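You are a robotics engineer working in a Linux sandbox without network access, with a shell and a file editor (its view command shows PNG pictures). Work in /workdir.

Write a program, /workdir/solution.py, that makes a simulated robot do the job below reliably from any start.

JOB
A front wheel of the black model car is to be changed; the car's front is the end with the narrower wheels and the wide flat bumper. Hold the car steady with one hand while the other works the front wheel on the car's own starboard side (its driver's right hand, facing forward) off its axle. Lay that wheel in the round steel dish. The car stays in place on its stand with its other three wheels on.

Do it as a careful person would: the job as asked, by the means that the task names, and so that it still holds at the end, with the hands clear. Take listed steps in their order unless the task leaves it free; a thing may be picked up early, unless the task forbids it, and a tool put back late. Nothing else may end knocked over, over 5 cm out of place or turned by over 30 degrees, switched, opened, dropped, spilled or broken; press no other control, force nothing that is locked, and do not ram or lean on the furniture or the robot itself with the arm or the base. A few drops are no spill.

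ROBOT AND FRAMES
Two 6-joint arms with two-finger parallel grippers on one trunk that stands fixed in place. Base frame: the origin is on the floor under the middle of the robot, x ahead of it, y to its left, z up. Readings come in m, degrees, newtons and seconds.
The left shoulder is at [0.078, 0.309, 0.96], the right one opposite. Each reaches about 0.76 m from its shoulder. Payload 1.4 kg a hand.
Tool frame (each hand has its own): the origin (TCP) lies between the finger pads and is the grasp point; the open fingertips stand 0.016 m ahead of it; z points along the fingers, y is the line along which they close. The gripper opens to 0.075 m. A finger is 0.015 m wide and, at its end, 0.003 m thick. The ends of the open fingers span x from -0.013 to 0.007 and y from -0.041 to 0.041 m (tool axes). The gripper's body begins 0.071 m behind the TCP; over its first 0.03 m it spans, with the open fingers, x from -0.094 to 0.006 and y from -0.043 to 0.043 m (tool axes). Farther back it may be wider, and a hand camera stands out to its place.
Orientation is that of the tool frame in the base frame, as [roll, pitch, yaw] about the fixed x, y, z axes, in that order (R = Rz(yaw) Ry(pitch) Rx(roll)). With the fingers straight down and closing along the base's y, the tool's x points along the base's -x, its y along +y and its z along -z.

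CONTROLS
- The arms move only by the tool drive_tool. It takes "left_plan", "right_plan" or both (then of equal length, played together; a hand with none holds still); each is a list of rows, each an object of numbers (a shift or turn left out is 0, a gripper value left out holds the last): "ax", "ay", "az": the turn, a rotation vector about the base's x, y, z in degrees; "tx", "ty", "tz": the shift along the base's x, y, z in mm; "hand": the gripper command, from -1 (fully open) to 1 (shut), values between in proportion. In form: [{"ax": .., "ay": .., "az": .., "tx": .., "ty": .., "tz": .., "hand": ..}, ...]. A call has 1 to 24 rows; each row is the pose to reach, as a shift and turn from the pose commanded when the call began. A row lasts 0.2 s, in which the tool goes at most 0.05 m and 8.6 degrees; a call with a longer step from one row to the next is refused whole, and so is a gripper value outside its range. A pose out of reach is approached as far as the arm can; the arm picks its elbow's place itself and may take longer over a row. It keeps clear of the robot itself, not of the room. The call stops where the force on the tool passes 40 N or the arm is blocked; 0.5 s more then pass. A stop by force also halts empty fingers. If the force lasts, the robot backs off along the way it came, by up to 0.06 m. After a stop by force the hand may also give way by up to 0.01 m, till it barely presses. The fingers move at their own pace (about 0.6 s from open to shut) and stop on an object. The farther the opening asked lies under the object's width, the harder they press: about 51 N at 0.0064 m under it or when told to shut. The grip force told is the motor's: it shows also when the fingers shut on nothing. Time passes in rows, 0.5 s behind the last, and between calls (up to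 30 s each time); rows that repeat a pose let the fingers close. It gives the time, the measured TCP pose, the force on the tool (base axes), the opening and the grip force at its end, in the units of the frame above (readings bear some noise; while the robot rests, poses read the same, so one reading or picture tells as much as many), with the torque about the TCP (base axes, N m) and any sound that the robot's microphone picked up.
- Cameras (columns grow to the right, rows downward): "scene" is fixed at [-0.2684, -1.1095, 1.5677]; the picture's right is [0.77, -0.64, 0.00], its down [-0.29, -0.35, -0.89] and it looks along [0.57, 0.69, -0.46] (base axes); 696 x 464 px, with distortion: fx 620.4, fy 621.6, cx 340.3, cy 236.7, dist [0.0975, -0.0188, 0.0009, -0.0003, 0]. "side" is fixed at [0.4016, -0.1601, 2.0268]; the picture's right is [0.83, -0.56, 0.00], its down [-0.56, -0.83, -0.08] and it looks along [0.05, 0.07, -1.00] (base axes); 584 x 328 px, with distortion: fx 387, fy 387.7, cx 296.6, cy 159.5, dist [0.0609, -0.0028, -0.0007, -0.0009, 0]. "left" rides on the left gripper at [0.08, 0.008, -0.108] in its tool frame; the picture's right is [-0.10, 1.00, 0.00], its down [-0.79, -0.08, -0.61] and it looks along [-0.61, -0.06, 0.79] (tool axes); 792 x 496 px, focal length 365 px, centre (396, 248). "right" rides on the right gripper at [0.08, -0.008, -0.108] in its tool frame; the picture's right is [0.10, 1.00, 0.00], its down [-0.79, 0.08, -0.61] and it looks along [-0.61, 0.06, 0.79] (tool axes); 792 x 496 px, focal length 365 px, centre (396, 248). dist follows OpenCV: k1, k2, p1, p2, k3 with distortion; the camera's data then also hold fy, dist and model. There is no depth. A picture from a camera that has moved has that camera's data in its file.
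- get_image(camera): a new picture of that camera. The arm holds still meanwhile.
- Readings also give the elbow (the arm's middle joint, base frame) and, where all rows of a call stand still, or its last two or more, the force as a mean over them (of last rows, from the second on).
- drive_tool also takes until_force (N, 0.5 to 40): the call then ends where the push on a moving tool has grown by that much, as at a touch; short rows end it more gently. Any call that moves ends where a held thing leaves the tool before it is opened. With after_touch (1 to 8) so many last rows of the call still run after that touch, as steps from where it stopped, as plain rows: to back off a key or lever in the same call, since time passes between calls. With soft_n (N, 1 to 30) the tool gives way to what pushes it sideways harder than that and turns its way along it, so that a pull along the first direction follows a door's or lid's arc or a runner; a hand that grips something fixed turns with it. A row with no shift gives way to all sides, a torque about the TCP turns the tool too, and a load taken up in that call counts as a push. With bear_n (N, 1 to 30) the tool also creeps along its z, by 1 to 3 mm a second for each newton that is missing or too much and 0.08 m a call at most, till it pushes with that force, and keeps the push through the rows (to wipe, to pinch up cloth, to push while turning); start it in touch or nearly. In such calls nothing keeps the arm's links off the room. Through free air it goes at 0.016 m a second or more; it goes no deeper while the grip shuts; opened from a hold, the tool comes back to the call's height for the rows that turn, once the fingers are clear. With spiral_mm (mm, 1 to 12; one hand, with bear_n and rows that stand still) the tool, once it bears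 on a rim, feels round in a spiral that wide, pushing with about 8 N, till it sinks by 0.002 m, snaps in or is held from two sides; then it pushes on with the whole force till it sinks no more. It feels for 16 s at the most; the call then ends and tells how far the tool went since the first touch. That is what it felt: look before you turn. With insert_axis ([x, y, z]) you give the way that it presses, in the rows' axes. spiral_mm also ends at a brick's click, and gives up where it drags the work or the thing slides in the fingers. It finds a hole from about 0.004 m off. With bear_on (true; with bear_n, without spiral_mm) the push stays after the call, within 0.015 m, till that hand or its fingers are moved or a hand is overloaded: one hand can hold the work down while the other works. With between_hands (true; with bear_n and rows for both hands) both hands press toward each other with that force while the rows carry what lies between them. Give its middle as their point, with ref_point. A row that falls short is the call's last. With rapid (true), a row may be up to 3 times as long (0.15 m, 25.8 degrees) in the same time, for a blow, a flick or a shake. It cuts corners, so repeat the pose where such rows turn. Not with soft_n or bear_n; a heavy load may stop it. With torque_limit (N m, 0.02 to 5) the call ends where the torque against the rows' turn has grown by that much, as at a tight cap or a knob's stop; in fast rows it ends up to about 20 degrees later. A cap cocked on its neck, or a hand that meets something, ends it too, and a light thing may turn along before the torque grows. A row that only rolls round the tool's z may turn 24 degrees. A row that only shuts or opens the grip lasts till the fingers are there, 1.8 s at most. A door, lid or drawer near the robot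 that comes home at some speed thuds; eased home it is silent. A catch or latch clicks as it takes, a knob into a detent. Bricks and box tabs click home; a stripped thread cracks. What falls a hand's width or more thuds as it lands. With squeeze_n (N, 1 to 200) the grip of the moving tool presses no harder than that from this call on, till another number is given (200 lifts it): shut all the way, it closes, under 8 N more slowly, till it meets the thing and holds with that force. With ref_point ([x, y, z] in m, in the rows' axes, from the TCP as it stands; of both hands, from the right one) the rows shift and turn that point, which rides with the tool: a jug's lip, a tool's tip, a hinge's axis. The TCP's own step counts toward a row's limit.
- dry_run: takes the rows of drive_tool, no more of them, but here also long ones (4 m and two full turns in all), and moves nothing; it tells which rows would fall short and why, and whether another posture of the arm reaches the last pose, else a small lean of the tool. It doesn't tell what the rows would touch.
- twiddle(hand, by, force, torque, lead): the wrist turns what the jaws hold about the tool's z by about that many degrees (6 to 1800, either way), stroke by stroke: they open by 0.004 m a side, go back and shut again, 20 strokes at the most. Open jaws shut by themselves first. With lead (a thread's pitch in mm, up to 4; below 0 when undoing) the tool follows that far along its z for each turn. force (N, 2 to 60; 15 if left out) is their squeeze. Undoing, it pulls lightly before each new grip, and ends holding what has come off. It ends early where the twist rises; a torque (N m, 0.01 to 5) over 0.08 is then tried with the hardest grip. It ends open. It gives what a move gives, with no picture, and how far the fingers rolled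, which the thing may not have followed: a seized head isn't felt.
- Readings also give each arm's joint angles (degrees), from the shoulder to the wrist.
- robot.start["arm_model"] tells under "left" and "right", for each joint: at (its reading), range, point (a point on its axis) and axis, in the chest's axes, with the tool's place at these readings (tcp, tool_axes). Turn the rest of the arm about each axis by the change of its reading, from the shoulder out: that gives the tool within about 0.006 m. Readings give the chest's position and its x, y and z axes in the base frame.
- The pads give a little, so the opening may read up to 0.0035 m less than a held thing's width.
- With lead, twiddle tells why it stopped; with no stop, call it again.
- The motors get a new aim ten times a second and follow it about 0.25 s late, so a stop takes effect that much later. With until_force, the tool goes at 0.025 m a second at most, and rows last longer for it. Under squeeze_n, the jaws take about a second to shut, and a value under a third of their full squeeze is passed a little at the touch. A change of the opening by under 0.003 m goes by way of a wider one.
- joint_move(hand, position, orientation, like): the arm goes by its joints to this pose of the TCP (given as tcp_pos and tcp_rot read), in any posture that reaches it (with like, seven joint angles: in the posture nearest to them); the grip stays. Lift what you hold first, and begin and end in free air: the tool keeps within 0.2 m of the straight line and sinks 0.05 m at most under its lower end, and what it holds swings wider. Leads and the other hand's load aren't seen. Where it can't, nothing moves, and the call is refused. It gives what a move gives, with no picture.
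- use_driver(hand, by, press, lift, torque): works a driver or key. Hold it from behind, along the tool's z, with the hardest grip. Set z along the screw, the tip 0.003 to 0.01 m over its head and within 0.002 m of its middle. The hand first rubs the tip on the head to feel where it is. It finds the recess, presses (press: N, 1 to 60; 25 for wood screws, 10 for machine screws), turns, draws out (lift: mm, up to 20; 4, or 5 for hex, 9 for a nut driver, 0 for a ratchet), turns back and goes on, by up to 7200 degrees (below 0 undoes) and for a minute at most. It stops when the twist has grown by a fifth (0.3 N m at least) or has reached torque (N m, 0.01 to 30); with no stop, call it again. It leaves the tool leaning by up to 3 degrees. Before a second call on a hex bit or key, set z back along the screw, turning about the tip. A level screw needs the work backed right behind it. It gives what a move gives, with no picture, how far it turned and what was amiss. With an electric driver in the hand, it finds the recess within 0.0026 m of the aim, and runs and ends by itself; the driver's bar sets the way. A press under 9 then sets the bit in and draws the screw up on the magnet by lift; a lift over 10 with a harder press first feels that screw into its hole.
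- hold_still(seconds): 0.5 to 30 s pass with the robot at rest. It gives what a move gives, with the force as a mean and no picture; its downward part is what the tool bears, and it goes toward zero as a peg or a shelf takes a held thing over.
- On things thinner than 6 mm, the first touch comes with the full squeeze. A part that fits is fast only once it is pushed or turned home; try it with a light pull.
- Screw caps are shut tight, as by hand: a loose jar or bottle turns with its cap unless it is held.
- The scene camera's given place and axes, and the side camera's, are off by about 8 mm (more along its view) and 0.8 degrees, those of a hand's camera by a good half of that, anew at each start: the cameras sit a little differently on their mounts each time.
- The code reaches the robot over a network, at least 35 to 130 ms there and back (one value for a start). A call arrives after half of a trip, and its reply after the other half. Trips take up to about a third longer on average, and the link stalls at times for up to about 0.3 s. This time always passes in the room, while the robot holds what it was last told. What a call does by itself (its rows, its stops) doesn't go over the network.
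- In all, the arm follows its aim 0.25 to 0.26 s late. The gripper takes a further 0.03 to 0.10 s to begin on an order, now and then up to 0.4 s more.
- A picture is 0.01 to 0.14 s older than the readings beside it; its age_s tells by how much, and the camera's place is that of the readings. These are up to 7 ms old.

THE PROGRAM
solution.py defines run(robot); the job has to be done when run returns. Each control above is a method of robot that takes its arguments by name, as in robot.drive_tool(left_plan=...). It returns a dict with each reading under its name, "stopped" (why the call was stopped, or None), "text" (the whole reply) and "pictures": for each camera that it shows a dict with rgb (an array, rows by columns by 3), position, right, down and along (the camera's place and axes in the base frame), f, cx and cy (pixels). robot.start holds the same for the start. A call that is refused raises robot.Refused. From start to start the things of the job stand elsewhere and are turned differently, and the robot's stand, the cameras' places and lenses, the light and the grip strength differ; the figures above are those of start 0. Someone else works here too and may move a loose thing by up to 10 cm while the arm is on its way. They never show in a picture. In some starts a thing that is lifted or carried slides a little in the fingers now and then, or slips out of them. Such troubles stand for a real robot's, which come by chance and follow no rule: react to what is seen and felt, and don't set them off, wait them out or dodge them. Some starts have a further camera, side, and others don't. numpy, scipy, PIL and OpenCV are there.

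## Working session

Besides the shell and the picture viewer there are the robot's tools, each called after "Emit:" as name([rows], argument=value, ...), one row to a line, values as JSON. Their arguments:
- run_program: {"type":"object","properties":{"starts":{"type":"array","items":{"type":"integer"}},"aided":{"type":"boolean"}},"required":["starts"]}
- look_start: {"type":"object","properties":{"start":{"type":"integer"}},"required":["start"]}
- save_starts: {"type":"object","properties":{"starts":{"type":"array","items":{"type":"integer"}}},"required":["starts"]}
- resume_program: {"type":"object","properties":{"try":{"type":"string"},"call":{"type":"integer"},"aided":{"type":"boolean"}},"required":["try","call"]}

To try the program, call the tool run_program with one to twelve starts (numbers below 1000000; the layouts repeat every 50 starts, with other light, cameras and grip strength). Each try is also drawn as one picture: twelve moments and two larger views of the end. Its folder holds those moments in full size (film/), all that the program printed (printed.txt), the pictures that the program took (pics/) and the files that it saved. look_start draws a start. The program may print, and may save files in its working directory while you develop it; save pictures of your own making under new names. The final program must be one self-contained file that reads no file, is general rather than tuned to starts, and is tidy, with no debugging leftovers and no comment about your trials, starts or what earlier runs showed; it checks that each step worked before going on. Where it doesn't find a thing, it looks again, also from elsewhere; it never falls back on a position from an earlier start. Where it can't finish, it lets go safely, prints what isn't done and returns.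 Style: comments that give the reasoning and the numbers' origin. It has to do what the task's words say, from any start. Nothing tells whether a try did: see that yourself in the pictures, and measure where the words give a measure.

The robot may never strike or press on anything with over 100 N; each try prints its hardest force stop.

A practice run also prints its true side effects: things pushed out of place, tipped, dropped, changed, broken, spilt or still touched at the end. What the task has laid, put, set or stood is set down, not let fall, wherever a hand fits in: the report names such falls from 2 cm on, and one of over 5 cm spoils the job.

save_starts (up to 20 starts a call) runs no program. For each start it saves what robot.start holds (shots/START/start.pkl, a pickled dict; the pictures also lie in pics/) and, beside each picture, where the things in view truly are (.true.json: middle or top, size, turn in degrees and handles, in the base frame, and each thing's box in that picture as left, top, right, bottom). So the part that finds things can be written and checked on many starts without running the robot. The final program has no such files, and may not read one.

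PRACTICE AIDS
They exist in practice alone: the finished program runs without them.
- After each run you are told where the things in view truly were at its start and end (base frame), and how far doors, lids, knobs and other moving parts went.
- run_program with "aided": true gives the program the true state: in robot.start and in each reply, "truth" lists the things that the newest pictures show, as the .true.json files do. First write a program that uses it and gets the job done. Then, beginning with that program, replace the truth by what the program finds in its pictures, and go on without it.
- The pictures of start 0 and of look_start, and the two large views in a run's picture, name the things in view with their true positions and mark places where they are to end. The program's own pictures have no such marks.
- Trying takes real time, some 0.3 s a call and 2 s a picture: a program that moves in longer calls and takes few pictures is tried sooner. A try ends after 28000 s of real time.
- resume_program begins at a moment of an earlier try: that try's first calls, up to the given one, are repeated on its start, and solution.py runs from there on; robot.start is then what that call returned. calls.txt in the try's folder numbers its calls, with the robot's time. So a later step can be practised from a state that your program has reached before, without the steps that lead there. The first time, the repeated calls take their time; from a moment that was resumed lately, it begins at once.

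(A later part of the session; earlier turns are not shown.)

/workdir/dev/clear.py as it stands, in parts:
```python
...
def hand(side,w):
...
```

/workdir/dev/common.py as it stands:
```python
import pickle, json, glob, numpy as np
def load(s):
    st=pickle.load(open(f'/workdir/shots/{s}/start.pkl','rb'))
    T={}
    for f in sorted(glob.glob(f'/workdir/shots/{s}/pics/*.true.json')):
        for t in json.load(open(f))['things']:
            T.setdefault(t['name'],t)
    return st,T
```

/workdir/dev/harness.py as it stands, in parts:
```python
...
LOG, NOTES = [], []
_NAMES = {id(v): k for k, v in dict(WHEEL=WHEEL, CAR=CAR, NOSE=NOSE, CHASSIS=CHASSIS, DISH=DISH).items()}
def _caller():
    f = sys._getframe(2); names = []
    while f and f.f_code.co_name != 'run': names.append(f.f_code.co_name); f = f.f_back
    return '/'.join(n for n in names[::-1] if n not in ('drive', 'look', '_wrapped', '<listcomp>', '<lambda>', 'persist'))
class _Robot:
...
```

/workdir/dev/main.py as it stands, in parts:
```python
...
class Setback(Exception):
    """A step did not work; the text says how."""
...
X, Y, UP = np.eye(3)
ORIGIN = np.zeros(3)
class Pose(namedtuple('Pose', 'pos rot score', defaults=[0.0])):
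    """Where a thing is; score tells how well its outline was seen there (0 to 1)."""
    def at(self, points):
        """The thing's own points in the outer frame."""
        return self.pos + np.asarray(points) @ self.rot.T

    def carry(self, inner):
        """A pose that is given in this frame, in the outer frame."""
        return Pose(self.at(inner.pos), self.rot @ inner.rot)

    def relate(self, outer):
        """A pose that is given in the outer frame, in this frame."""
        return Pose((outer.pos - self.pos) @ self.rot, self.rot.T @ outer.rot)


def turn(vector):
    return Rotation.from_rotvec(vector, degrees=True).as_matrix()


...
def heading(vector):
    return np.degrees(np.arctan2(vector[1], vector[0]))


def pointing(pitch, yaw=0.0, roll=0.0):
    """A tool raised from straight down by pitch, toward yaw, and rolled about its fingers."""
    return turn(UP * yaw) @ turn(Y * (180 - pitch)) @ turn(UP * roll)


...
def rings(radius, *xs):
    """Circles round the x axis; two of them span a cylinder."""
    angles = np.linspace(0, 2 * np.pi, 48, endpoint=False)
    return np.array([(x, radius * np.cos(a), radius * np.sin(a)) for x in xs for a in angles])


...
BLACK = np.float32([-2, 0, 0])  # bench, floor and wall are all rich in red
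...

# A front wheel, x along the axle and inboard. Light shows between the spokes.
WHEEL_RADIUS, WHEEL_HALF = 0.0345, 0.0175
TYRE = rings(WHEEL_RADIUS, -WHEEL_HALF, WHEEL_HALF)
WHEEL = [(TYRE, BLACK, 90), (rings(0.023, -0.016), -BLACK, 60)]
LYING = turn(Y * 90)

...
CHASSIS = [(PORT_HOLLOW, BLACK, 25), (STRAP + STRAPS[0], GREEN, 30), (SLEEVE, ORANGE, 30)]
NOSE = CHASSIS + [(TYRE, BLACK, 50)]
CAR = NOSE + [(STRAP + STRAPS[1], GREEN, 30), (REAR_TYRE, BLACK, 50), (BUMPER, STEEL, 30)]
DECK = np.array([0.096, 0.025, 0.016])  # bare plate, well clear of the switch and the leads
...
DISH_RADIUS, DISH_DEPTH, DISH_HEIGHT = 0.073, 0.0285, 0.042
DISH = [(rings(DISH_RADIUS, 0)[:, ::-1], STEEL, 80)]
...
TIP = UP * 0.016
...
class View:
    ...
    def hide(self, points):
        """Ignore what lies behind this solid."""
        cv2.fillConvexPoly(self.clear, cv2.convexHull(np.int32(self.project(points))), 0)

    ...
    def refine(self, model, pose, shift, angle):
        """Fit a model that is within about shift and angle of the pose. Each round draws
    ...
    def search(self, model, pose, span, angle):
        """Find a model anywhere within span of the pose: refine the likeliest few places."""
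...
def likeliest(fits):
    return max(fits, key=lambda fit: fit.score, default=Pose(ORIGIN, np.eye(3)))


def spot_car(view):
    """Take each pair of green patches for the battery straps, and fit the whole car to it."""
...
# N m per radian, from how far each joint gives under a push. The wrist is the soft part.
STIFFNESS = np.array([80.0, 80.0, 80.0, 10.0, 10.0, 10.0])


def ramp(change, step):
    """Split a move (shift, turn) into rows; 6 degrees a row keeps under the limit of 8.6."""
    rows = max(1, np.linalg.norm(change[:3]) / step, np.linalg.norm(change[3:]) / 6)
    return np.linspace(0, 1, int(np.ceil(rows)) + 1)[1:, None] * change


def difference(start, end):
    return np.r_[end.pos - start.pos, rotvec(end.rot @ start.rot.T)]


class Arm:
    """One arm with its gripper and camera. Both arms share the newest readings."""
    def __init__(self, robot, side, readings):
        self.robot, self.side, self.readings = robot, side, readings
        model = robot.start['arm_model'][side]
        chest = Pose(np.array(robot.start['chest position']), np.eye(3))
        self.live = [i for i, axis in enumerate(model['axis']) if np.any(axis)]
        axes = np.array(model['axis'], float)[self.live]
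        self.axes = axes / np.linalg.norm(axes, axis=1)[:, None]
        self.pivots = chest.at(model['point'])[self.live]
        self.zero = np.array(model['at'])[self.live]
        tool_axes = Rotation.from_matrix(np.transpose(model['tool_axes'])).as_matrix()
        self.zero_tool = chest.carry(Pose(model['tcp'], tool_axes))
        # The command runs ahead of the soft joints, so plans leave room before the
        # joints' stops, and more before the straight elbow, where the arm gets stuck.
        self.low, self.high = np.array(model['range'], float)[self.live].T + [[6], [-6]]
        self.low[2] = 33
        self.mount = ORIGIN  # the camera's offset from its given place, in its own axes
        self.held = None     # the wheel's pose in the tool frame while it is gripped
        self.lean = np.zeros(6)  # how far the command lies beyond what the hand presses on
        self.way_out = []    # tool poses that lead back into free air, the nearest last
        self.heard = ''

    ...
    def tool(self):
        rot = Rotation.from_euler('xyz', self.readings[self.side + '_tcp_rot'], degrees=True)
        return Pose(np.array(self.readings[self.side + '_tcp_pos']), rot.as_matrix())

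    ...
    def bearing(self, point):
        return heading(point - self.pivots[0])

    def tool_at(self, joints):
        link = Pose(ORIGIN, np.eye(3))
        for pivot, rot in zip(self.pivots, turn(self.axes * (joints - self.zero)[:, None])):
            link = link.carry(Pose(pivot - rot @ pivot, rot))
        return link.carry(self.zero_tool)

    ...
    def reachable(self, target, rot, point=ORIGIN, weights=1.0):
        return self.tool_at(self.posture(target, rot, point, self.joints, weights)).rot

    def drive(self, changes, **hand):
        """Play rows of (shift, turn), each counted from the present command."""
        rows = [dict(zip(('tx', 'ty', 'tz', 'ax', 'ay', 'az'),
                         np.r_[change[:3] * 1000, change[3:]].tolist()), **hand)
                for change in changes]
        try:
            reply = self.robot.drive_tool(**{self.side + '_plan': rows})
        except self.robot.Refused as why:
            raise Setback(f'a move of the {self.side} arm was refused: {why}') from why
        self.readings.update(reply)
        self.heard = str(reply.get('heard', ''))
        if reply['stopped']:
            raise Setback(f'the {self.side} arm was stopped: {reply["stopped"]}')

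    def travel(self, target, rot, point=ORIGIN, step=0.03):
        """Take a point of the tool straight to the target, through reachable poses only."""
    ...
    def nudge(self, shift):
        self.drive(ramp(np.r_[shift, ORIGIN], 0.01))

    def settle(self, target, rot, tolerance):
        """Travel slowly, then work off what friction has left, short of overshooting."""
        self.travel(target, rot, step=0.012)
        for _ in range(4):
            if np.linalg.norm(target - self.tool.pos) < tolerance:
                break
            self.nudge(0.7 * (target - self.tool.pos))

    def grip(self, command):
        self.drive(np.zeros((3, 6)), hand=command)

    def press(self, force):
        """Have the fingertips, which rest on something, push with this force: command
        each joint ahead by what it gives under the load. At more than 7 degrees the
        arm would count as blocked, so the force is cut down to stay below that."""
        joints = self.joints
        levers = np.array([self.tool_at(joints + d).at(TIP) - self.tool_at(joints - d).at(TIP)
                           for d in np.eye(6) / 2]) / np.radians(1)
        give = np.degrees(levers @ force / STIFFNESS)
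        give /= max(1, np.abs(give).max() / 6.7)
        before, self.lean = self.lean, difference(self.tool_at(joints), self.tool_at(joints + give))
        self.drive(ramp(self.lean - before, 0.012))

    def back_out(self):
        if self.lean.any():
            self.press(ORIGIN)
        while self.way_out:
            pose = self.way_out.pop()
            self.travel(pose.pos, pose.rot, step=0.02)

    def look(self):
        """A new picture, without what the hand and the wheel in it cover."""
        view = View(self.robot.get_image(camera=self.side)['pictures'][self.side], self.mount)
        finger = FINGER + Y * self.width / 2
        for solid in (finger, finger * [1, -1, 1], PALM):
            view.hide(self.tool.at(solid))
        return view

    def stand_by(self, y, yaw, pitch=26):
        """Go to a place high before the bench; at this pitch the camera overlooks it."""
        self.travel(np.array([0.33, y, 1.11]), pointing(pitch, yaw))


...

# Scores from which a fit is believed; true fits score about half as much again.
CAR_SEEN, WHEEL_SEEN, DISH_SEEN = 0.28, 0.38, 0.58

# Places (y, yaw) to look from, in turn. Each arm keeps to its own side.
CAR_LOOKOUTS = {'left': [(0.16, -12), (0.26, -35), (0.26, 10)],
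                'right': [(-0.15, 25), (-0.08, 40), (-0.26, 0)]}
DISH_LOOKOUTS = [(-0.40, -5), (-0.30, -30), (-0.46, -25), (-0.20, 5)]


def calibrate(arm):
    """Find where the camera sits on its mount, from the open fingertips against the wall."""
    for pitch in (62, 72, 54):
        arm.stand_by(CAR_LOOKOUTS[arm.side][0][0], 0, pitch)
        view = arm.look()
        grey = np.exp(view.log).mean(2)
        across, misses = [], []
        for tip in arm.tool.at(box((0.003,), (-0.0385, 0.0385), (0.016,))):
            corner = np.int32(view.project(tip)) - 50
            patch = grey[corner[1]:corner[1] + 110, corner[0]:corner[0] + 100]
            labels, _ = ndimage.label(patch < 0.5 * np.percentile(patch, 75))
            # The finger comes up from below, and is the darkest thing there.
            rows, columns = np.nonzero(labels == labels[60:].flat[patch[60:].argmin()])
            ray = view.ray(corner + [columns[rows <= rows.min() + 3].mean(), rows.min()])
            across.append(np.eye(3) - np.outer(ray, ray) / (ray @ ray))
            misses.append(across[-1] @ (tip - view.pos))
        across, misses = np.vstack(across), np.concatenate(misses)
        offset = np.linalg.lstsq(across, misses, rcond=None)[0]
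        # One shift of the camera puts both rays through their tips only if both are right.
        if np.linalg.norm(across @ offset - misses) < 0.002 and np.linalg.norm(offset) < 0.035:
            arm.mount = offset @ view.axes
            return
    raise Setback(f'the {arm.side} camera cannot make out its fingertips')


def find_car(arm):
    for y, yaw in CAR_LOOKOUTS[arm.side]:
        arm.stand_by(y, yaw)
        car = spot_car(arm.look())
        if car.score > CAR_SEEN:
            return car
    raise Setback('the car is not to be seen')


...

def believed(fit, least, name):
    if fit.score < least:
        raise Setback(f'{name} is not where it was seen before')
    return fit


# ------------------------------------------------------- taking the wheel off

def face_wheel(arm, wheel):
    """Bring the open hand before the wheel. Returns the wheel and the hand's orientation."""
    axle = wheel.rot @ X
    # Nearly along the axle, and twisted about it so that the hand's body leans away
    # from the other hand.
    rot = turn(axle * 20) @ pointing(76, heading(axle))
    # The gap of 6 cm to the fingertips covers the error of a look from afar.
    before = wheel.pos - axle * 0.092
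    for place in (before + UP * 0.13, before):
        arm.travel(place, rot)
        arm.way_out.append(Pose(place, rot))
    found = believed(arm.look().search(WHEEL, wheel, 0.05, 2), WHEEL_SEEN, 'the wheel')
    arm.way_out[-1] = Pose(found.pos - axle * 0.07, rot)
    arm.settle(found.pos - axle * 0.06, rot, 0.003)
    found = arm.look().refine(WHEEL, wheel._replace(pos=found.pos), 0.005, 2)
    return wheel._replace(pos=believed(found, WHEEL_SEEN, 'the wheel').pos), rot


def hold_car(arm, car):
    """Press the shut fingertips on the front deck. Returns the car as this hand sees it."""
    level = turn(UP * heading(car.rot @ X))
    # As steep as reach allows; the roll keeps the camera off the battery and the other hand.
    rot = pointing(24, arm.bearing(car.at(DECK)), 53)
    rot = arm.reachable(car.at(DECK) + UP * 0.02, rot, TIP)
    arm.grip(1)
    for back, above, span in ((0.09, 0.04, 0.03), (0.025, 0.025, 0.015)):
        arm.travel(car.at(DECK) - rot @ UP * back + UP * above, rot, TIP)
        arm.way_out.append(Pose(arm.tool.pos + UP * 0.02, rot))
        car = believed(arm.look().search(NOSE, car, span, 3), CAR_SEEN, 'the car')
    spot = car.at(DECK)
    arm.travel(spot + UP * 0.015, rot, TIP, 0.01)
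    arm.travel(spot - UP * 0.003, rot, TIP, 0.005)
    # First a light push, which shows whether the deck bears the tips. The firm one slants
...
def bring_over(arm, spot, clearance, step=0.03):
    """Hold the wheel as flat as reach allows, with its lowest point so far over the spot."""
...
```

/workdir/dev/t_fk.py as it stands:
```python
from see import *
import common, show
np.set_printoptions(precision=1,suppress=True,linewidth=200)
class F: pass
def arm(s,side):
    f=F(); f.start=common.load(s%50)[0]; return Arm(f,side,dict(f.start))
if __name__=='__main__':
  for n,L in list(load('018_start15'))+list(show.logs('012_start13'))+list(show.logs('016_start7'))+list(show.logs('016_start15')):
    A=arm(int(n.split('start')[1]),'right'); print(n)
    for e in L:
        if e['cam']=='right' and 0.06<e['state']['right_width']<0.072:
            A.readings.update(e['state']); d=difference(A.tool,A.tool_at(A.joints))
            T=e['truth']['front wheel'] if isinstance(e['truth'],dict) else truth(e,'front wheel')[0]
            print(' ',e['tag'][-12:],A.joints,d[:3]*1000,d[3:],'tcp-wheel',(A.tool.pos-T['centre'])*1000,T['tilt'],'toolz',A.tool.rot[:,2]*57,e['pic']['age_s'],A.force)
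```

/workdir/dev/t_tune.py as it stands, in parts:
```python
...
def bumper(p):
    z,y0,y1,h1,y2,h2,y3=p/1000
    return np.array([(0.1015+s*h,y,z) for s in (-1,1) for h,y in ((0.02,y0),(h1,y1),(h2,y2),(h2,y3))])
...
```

```bash
cd /workdir; cat > dev/t_tilt.py <<'E'
from t_fk import *
import common
for s in (13,17,47,41,4,5,15,21,33,11,28,36,44,2,25):
    st,T=common.load(s); out=[]
    d=np.r_[T['steel parts dish']['centre'][:2],0.892]; w=np.array(T['model car']['centre'])+[-.106,-.116,-.04]
    for low in (33,37,40):
        A=arm(s,'right'); A.low[2]=low
        lv=turn(UP*3.6); ax=lv@X; rot=turn(ax*20)@pointing(76,3.6); A.held=Pose(w-ax*0.011,rot).relate(Pose(w,lv))
        def tr(target,rot,point=ORIGIN,step=0): out.append(round(np.degrees(np.arccos(abs((rot@A.held.rot)[2,0])))))
        A.travel=tr; bring_over(A,d,0.035); bring_over(A,d-UP*DISH_DEPTH,0.006)
        B=arm(s,'left'); B.low[2]=low; car=Pose(w,lv); r=B.reachable(car.at(DECK)+UP*0.02,pointing(24,B.bearing(car.at(DECK)),53),TIP); out.append('L%d |'%np.degrees(np.arccos(-r[2,2])))
    print(s,d*1000,*out)
print(sorted(T))
print({k:(np.round(np.array(v.get('centre',v.get('top')))-w,2).tolist()) for k,v in T.items() if np.linalg.norm(np.array(v.get('centre',v.get('top')))-w)<0.6})
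E
python dev/t_tilt.py
```

```text
13 [ 697. -356.  892.] 27 23 L27 | 28 23 L28 | 29 24 L28 |
17 [ 688. -385.  892.] 26 21 L32 | 27 22 L33 | 27 23 L33 |
47 [ 679. -482.  892.] 28 24 L41 | 29 25 L41 | 30 26 L42 |
41 [ 655. -466.  892.] 22 17 L46 | 23 18 L47 | 24 19 L48 |
4 [ 660. -378.  892.] 19 14 L41 | 20 15 L41 | 21 16 L42 |
5 [ 660. -441.  892.] 22 17 L41 | 23 18 L41 | 23 19 L42 |
15 [ 633. -382.  892.] 13 8 L36 | 14 9 L37 | 15 10 L37 |
21 [ 567. -425.  892.] 2 1 L36 | 2 0 L37 | 2 1 L37 |
33 [ 623. -402.  892.] 12 7 L36 | 13 8 L37 | 13 8 L37 |
11 [ 607. -418.  892.] 9 4 L41 | 10 5 L41 | 11 5 L42 |
28 [ 637. -421.  892.] 16 11 L41 | 17 12 L41 | 17 12 L42 |
36 [ 566. -486.  892.] 5 1 L41 | 5 1 L41 | 6 1 L42 |
44 [ 596. -429.  892.] 7 2 L41 | 8 3 L41 | 9 4 L42 |/workdir/dev/t_tilt.py:9: RuntimeWarning: invalid value encountered in arccos
  def tr(target,rot,point=ORIGIN,step=0): out.append(round(np.degrees(np.arccos(abs((rot@A.held.rot)[2,0])))))
Traceback (most recent call last):
  File "/workdir/dev/t_tilt.py", line 10, in <module>
    A.travel=tr; bring_over(A,d,0.035); bring_over(A,d-UP*DISH_DEPTH,0.006)
                                        ~~~~~~~~~~^^^^^^^^^^^^^^^^^^^^^^^^^
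  File "/workdir/dev/main.py", line 587, in bring_over
    arm.travel(spot - tipping + UP * (clearance + underside(lying)), rot, arm.held.pos, step)
    ~~~~~~~~~~^^^^^^^^^^^^^^^^^^^^^^^^^^^^^^^^^^^^^^^^^^^^^^^^^^^^^^^^^^^^^^^^^^^^^^^^^^^^^^^
  File "/workdir/dev/t_tilt.py", line 9, in tr
    def tr(target,rot,point=ORIGIN,step=0): out.append(round(np.degrees(np.arccos(abs((rot@A.held.rot)[2,0])))))
                                                       ~~~~~^^^^^^^^^^^^^^^^^^^^^^^^^^^^^^^^^^^^^^^^^^^^^^^^^^^
ValueError: cannot convert float NaN to integer
```

```bash
cd /workdir; python - <<'E'
s=open('dev/main.py').read()
def rep(a,b):
    global s
    assert s.count(a)==1,(s.count(a),a)
    s=s.replace(a,b)
rep("""WHEEL = [(TYRE, BLACK, 90), (rings(0.023, -0.016), -BLACK, 60)]
LYING = turn(Y * 90)""","""LOOSE_WHEEL = [(TYRE, BLACK, 90)]
WHEEL = LOOSE_WHEEL + [(rings(0.023, -0.016), -BLACK, 60)]
LYING = turn(Y * 90)""")
rep("# A front wheel, x along the axle and inboard. Light shows between the spokes.","# A front wheel, x along the axle and inboard. Off the ground, light shows through its spokes.")
rep("""        # joints' stops, and more before the straight elbow, where the arm gets stuck.""","""        # joints' stops, and more before the straight elbow, where the readings go astray.""")
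rep("self.low[2] = 33","self.low[2] = 40")
rep("""        if reply['stopped']:
            raise""","""        if reply['stopped']:
            self.lean = np.zeros(6)  # a stop puts the command back on the tool
            raise""")
rep("""        before, self.lean = self.lean, difference(self.tool_at(joints), self.tool_at(joints + give))
        self.drive(ramp(self.lean - before, 0.012))
""","""        before, self.lean = self.lean, difference(self.tool_at(joints), self.tool_at(joints + give))
        try:
            self.drive(ramp(self.lean - before, 0.012))
        except Setback:
            if np.linalg.norm(force) < 12:
                raise
            self.press(0.8 * force)
""")
rep("""    def stand_by(self, y, yaw, pitch=26):
        \"\"\"Go to a place high before the bench; at this pitch the camera overlooks it.\"\"\"""","""    def stand_by(self, y, yaw, pitch=27):
        \"\"\"Go to a place high before the bench; at this pitch the camera overlooks it.\"\"\"""")
a=s.index("# Scores from which a fit"); b=s.index("def calibrate")
s=s[:a]+'''# Scores from which a fit is believed; true fits score about half as much again.
CAR_SEEN, WHEEL_SEEN, DISH_SEEN = 0.32, 0.38, 0.58

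# Places (y, yaw) to look from, in turn: the left arm's for the car, the right's for the dish.
CAR_LOOKOUTS = [(0.16, -12), (0.26, -30), (0.22, 10)]
DISH_LOOKOUTS = [(-0.40, -5), (-0.20, 5), (-0.46, -25), (-0.30, -30)]


'''+s[b:]
rep("def calibrate(arm):","def calibrate(arm, y):")
rep("arm.stand_by(CAR_LOOKOUTS[arm.side][0][0], 0, pitch)","arm.stand_by(y, 0, pitch)")
s=s[:s.index("def find_car")]+'''def believed(fit, least, name):
    if fit.score < least:
        raise Setback(f'{name} is not to be seen')
    return fit


def find_car(arm):
    fits = []
    for lookout in CAR_LOOKOUTS:
        arm.stand_by(*lookout)
        fits.append(spot_car(arm.look()))
        if fits[-1].score > 0.43:  # more than a car fitted back to front can score
            break
    return believed(likeliest(fits), CAR_SEEN, 'the car')


def find_dish(arm, height):
    """Search the bench for a rim at about this height. Returns the dish and the picture."""
    for y, yaw in DISH_LOOKOUTS:
        arm.stand_by(y, yaw)
        view = arm.look()
        ahead = np.r_[arm.tool.pos[:2], height] + turn(UP * yaw) @ X * 0.27
        dish = view.search(DISH, Pose(ahead, np.eye(3)), (0.22, 0.28, 0.045), (2, 2, 0))
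        if dish.score > DISH_SEEN:
            return dish, view
    raise Setback('the dish is not to be seen')


# ------------------------------------------------------- taking the wheel off

def face_wheel(arm, wheel):
    """Bring the open hand before the wheel. Returns the wheel and the hand's orientation."""
    axle = wheel.rot @ X
    # Nearly along the axle, and twisted about it so that the hand's body leans away
    # from the other hand.
    rot = turn(axle * 24) @ pointing(76, heading(axle))
    # The gap of 6 cm to the fingertips covers the error of a look from afar.
    before = wheel.pos - axle * 0.092
    for place in (before + UP * 0.13, before):
        arm.travel(place, rot)
        arm.way_out.append(Pose(place, rot))
    found = believed(arm.look().search(WHEEL, wheel, 0.05, 2), WHEEL_SEEN, 'the wheel')
    arm.way_out[-1] = Pose(found.pos - axle * 0.07, rot)
    arm.settle(found.pos - axle * 0.06, rot, 0.003)
    found = arm.look().refine(WHEEL, wheel._replace(pos=found.pos), 0.005, 2)
    return wheel._replace(pos=believed(found, WHEEL_SEEN, 'the wheel').pos), rot


def touch_deck(arm, car):
    """Rest the shut fingertips on the front deck. Returns the car as this hand sees it."""
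    # As steep as reach allows; the roll keeps the camera off the battery and the other hand.
    rot = pointing(24, arm.bearing(car.at(DECK)), 53)
    rot = arm.reachable(car.at(DECK) + UP * 0.02, rot, TIP)
    arm.grip(SHUT)
    for back, above, span in ((0.09, 0.04, 0.04), (0.025, 0.025, 0.015)):
        arm.travel(car.at(DECK) - rot @ UP * back + UP * above, rot, TIP)
        arm.way_out.append(Pose(arm.tool.pos + UP * 0.02, rot))
        car = believed(arm.look().search(NOSE, car, span, 3), CAR_SEEN, 'the car')
    arm.travel(car.at(DECK) + UP * 0.015, rot, TIP, 0.01)
    arm.travel(car.at(DECK) - UP * 0.003, rot, TIP, 0.005)
    return press_deck(arm, car, -UP * 5)


def press_deck(arm, car, force):
    """Push, and make sure that it is the deck that bears the fingertips. Returns the car."""
    arm.press(force)
    car = believed(arm.look().search(CHASSIS, car, 0.012, 2), CAR_SEEN, 'the car')
    # The plate's extent, and the height of the fittings on it.
    miss = (arm.tool.at(TIP) - car.at(DECK + UP * 0.006)) @ car.rot
    if np.any(np.abs(miss) > (0.03, 0.022, 0.016)):
        raise Setback('the left hand does not rest on the deck')
    return car


def grip_wheel(arm, model, wheel, rot, approach):
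    """Slide the jaws over the tyre by sight and shut them. Returns the wheel in the hand."""
    first_seen = wheel.pos
    # At 40 mm from the wheel's middle the fingertips are just short of the tyre. At 11 mm
    # they overlap it by 22 mm: a firm hold, but too little to wedge between open jaws.
    for back in (0.04, 0.025, 0.011):
        for _ in range(3):
            arm.settle(wheel.pos - approach * back, rot, 0.0015)
            found = believed(arm.look().refine(model, wheel, 0.004, 2), WHEEL_SEEN, 'the wheel')
            wheel = wheel._replace(pos=found.pos)
            if (wheel.pos - first_seen) @ approach > 0.012:
                raise Setback('a finger pushes the wheel ahead of it')
            miss = np.abs((wheel.pos - approach * back - arm.tool.pos) @ rot)
            if np.all(miss < (0.005, 0.0018, 0.004)):
                break
        if np.any(miss > (0.009, 0.004, 0.008)):
            raise Setback('the jaws cannot be lined up with the wheel')
    arm.grip(SHUT)
    if not grips_tyre(arm):
        raise Setback('the jaws did not close on the tyre')
    return arm.tool.relate(wheel)


def grips_tyre(arm):
    return abs(arm.width - 2 * WHEEL_RADIUS) < 0.0045


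def pull_wheel(right, left, car, axle):
    """Pull in small steps, of about 7 N each, till the wheel pops out of its seat."""
    start = right.tool
    for _ in range(7):
        right.nudge(-axle * 0.005)
        if 'pop' in right.heard:
            return
        pulled = (start.pos - right.tool.pos) @ axle
        if pulled > 0.015:
            break
    # Without the sound, the wheel is off only if the car stayed behind.
    now = left.look().search(CHASSIS, car, 0.02, 2)
    if now.score < CAR_SEEN or pulled - (car.pos - now.pos) @ axle < 0.01:
        right.settle(start.pos, start.rot, 0.003)
        raise Setback('the wheel did not come off its axle')


def take_wheel_off(left, right, car):
    """Leaves the wheel in the right hand, just off the axle, and the left hand on the car."""
    right.stand_by(car.pos[1] - 0.06, 25, 33)
    seen = believed(right.look().search(CAR, car, 0.06, 3), CAR_SEEN, 'the car')
    # The car stands level; the mean of two cameras' headings is better than either.
    level = turn(UP * heading((car.rot + seen.rot) @ X))
    axle = level @ X
    if axle @ X < 0.7:
        raise Setback("the car's starboard side is turned away from the robot")
    wheel, rot = face_wheel(right, Pose(seen.pos, level))
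    car = touch_deck(left, car)
    held = grip_wheel(right, WHEEL, wheel, rot, axle)
    # The firm push comes last, as the robot would keep the right hand away from a command
    # that lies so deep. It slants against the pull, by less than the tips' friction holds.
    car = press_deck(left, car, level @ [7.5, -2.2, -15])
    # The axle reaches through the wheel's whole width; then up, over the bumper.
    clear = right.tool.pos - axle * 0.047 + UP * 0.003
    pull_wheel(right, left, car, axle)
    right.held = held
    right.way_out = [Pose(clear + UP * 0.05, rot), Pose(clear, rot)]
    right.travel(clear, right.tool.rot, step=0.01)
    right.way_out.pop()


# ------------------------------------------------------ laying it in the dish

def look_past_wheel(arm):
    """A picture with the held wheel hidden. Follows the wheel if it has slid in the jaws."""
    if not grips_tyre(arm):
        raise Setback('the wheel slipped out of the jaws')
    view = arm.look()
    wheel = view.refine(WHEEL, arm.tool.carry(arm.held), 0.004, 6)
    if wheel.score > WHEEL_IN_HAND:
        arm.held = arm.tool.relate(wheel)
    view.hide(arm.tool.carry(arm.held).at(TYRE * 1.05))
    return view


def underside(rot):
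    """From the middle of a wheel that is turned so, down to its lowest point."""
    upright = abs(rot[2, 0])
    return WHEEL_HALF * upright + WHEEL_RADIUS * np.sqrt(max(0, 1 - upright ** 2))


def bring_over(arm, spot, clearance, step=0.03):
    """Hold the wheel as flat as reach allows, with its lowest point so far over the spot."""
    axis = arm.held.rot @ X
    flat = Rotation.align_vectors([UP], [axis])[0].as_matrix()
    # The hand's slant to the axle adds to the reach when its body leans toward the robot.
    roll = -100 if axis[0] < 0 else 0
    wish = pointing(0, arm.bearing(spot), roll) @ flat
    rot = arm.reachable(spot + UP * (clearance + 0.025), wish, arm.held.pos, (1, 1, 0.15))
    lying = rot @ arm.held.rot
    # A slanting wheel tips forward from its low edge when it is let go; allow for that.
    tipping = lying @ X * [1, 1, 0] * WHEEL_HALF
    arm.travel(spot - tipping + UP * (clearance + underside(lying)), rot, arm.held.pos, step)


def follow_dish(arm, dish):
    """Carry the wheel over the dish, which someone may have moved. Returns the dish."""
    lookouts = [ORIGIN, Y * 0.1, -Y * 0.08, -X * 0.08]
    # A long move overshoots a little, so it is aimed short of the end of the arm's reach.
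    bring_over(arm, dish.pos - turn(UP * arm.bearing(dish.pos)) @ X * 0.015, 0.035)
    for _ in range(8):
        guess = Pose(dish.pos, np.eye(3))
        found = look_past_wheel(arm).search(DISH, guess, (0.14, 0.14, 0.035), (2, 2, 0))
        if found.score > DISH_SEEN:
            dish = found
            if np.linalg.norm((arm.tool.at(arm.held.pos) - dish.pos)[:2]) < 0.04:
                return dish
            bring_over(arm, dish.pos, 0.03)
        elif lookouts:
            bring_over(arm, dish.pos + lookouts.pop(0), 0.1)
    raise Setback('the dish is not to be seen')


def set_down(arm, floor):
    """Lower the wheel till it rests at about this height, let go and draw the hand off."""
    start = arm.tool.pos[2]
    for step in range(1, 16):
        before = arm.tool.pos[2]
        arm.nudge(-UP * 0.005)
        wheel = arm.tool.carry(arm.held)
        height = wheel.pos[2] - underside(wheel.rot) - floor
        lag = step * 0.005 - (start - arm.tool.pos[2])
        halted = before - arm.tool.pos[2] < 0.0013
        # Friction alone lets the hand trail by up to 15 mm; beyond that it is borne.
        if (halted and height < 0.006) or height < -0.005 or lag > 0.017:
            break
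    held, arm.held = arm.held, None
    # The lag is added, so that the hand truly rises and does not drag the wheel sideways.
    away = arm.tool.pos - arm.tool.rot @ UP * 0.04 + UP * (0.015 + max(lag, 0))
    arm.way_out = [Pose(away + UP * 0.04 - X * 0.03, arm.tool.rot)]
    arm.grip(OPEN)
    arm.travel(away, arm.tool.rot, step=0.01)
    if arm.look().refine(WHEEL, arm.tool.carry(held), 0.003, 10).score > WHEEL_IN_HAND:
        arm.held = held
        arm.grip(SHUT)
        raise Setback('the wheel stuck between the open jaws')


def lay_in_dish(arm, dish):
    dish = follow_dish(arm, dish)
    # First to just over the rim, then to just over the floor.
    for clearance in (DISH_DEPTH + 0.012, 0.015):
        bring_over(arm, dish.pos - UP * DISH_DEPTH, clearance, 0.01)
        arm.way_out = [Pose(arm.tool.pos + UP * 0.05, arm.tool.rot)]
        found = look_past_wheel(arm).search(DISH, dish, 0.02, (2, 2, 0))
        dish = believed(found, DISH_SEEN, 'the dish')
    bring_over(arm, dish.pos - UP * DISH_DEPTH, 0.006, 0.006)
    set_down(arm, dish.pos[2] - DISH_DEPTH)


def wheel_in_dish(view, dish):
    middle = dish.pos + UP * (WHEEL_HALF - DISH_DEPTH)
    view.search(WHEEL, Pose(middle, LYING), (0.03, 0.03, 0.008), (6, 6, 0))
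    return view.search(LOOSE_WHEEL, Pose(middle, LYING), (0.03, 0.03, 0.008), (6, 6, 0))


# ------------------------------------------------------------------- the job

class Job:
    def __init__(self, robot):
        readings = dict(robot.start)
        self.left, self.right = Arm(robot, 'left', readings), Arm(robot, 'right', readings)
        self.car = self.dish = None

    def attempt(self):
        """Go on from wherever the wheel is now, till it is seen lying in the dish."""
        left, right = self.left, self.right
        if right.held is None:
            self.fetch_wheel()
        lay_in_dish(right, self.dish)
        self.withdraw()
        self.dish, view = find_dish(right, self.dish.pos[2])
        believed(wheel_in_dish(view, self.dish), WHEEL_SEEN, 'the wheel in the dish')

    def fetch_wheel(self):
        left, right = self.left, self.right
        if self.car is None:
            calibrate(left, 0.2)
            calibrate(right, -0.2)
        self.car = find_car(left)
        self.dish, _ = find_dish(right, self.car.pos[2])
        take_wheel_off(left, right, self.car)
        self.withdraw()

    def withdraw(self):
        """Take both hands back into free air; the right one keeps a wheel that is off."""
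        if self.right.held is None or not grips_tyre(self.right):
            self.right.held = None
            self.right.grip(OPEN)
            self.right.back_out()
        self.left.back_out()
        self.right.back_out()
        self.left.grip(OPEN)


def run(robot):
    job = Job(robot)
    for _ in range(2):
        try:
            job.withdraw()
            job.attempt()
            print('Done')
            break
        except Setback as why:
            print('Setback:', why)
    job.withdraw()
    find_car(job.left)
'''
rep("CAR_SEEN, WHEEL_SEEN, DISH_SEEN = 0.32, 0.38, 0.58","CAR_SEEN, WHEEL_SEEN, WHEEL_IN_HAND, DISH_SEEN = 0.32, 0.38, 0.5, 0.58")
rep("STIFFNESS = np.array([80.0, 80.0, 80.0, 10.0, 10.0, 10.0])\n","STIFFNESS = np.array([80.0, 80.0, 80.0, 10.0, 10.0, 10.0])\nOPEN, SHUT = -1, 1\n")
open('dev/main.py','w').write(s)
h=open('dev/harness.py').read().replace("dict(WHEEL=WHEEL,","dict(WHEEL=WHEEL, LOOSE_WHEEL=LOOSE_WHEEL,").replace("'persist')","'attempt', 'fetch_wheel', 'take_wheel_off')")
open('dev/harness.py','w').write(h)
E
cat dev/main.py dev/harness.py > solution.py; python -c "import solution"
```

```text
(no output)
```

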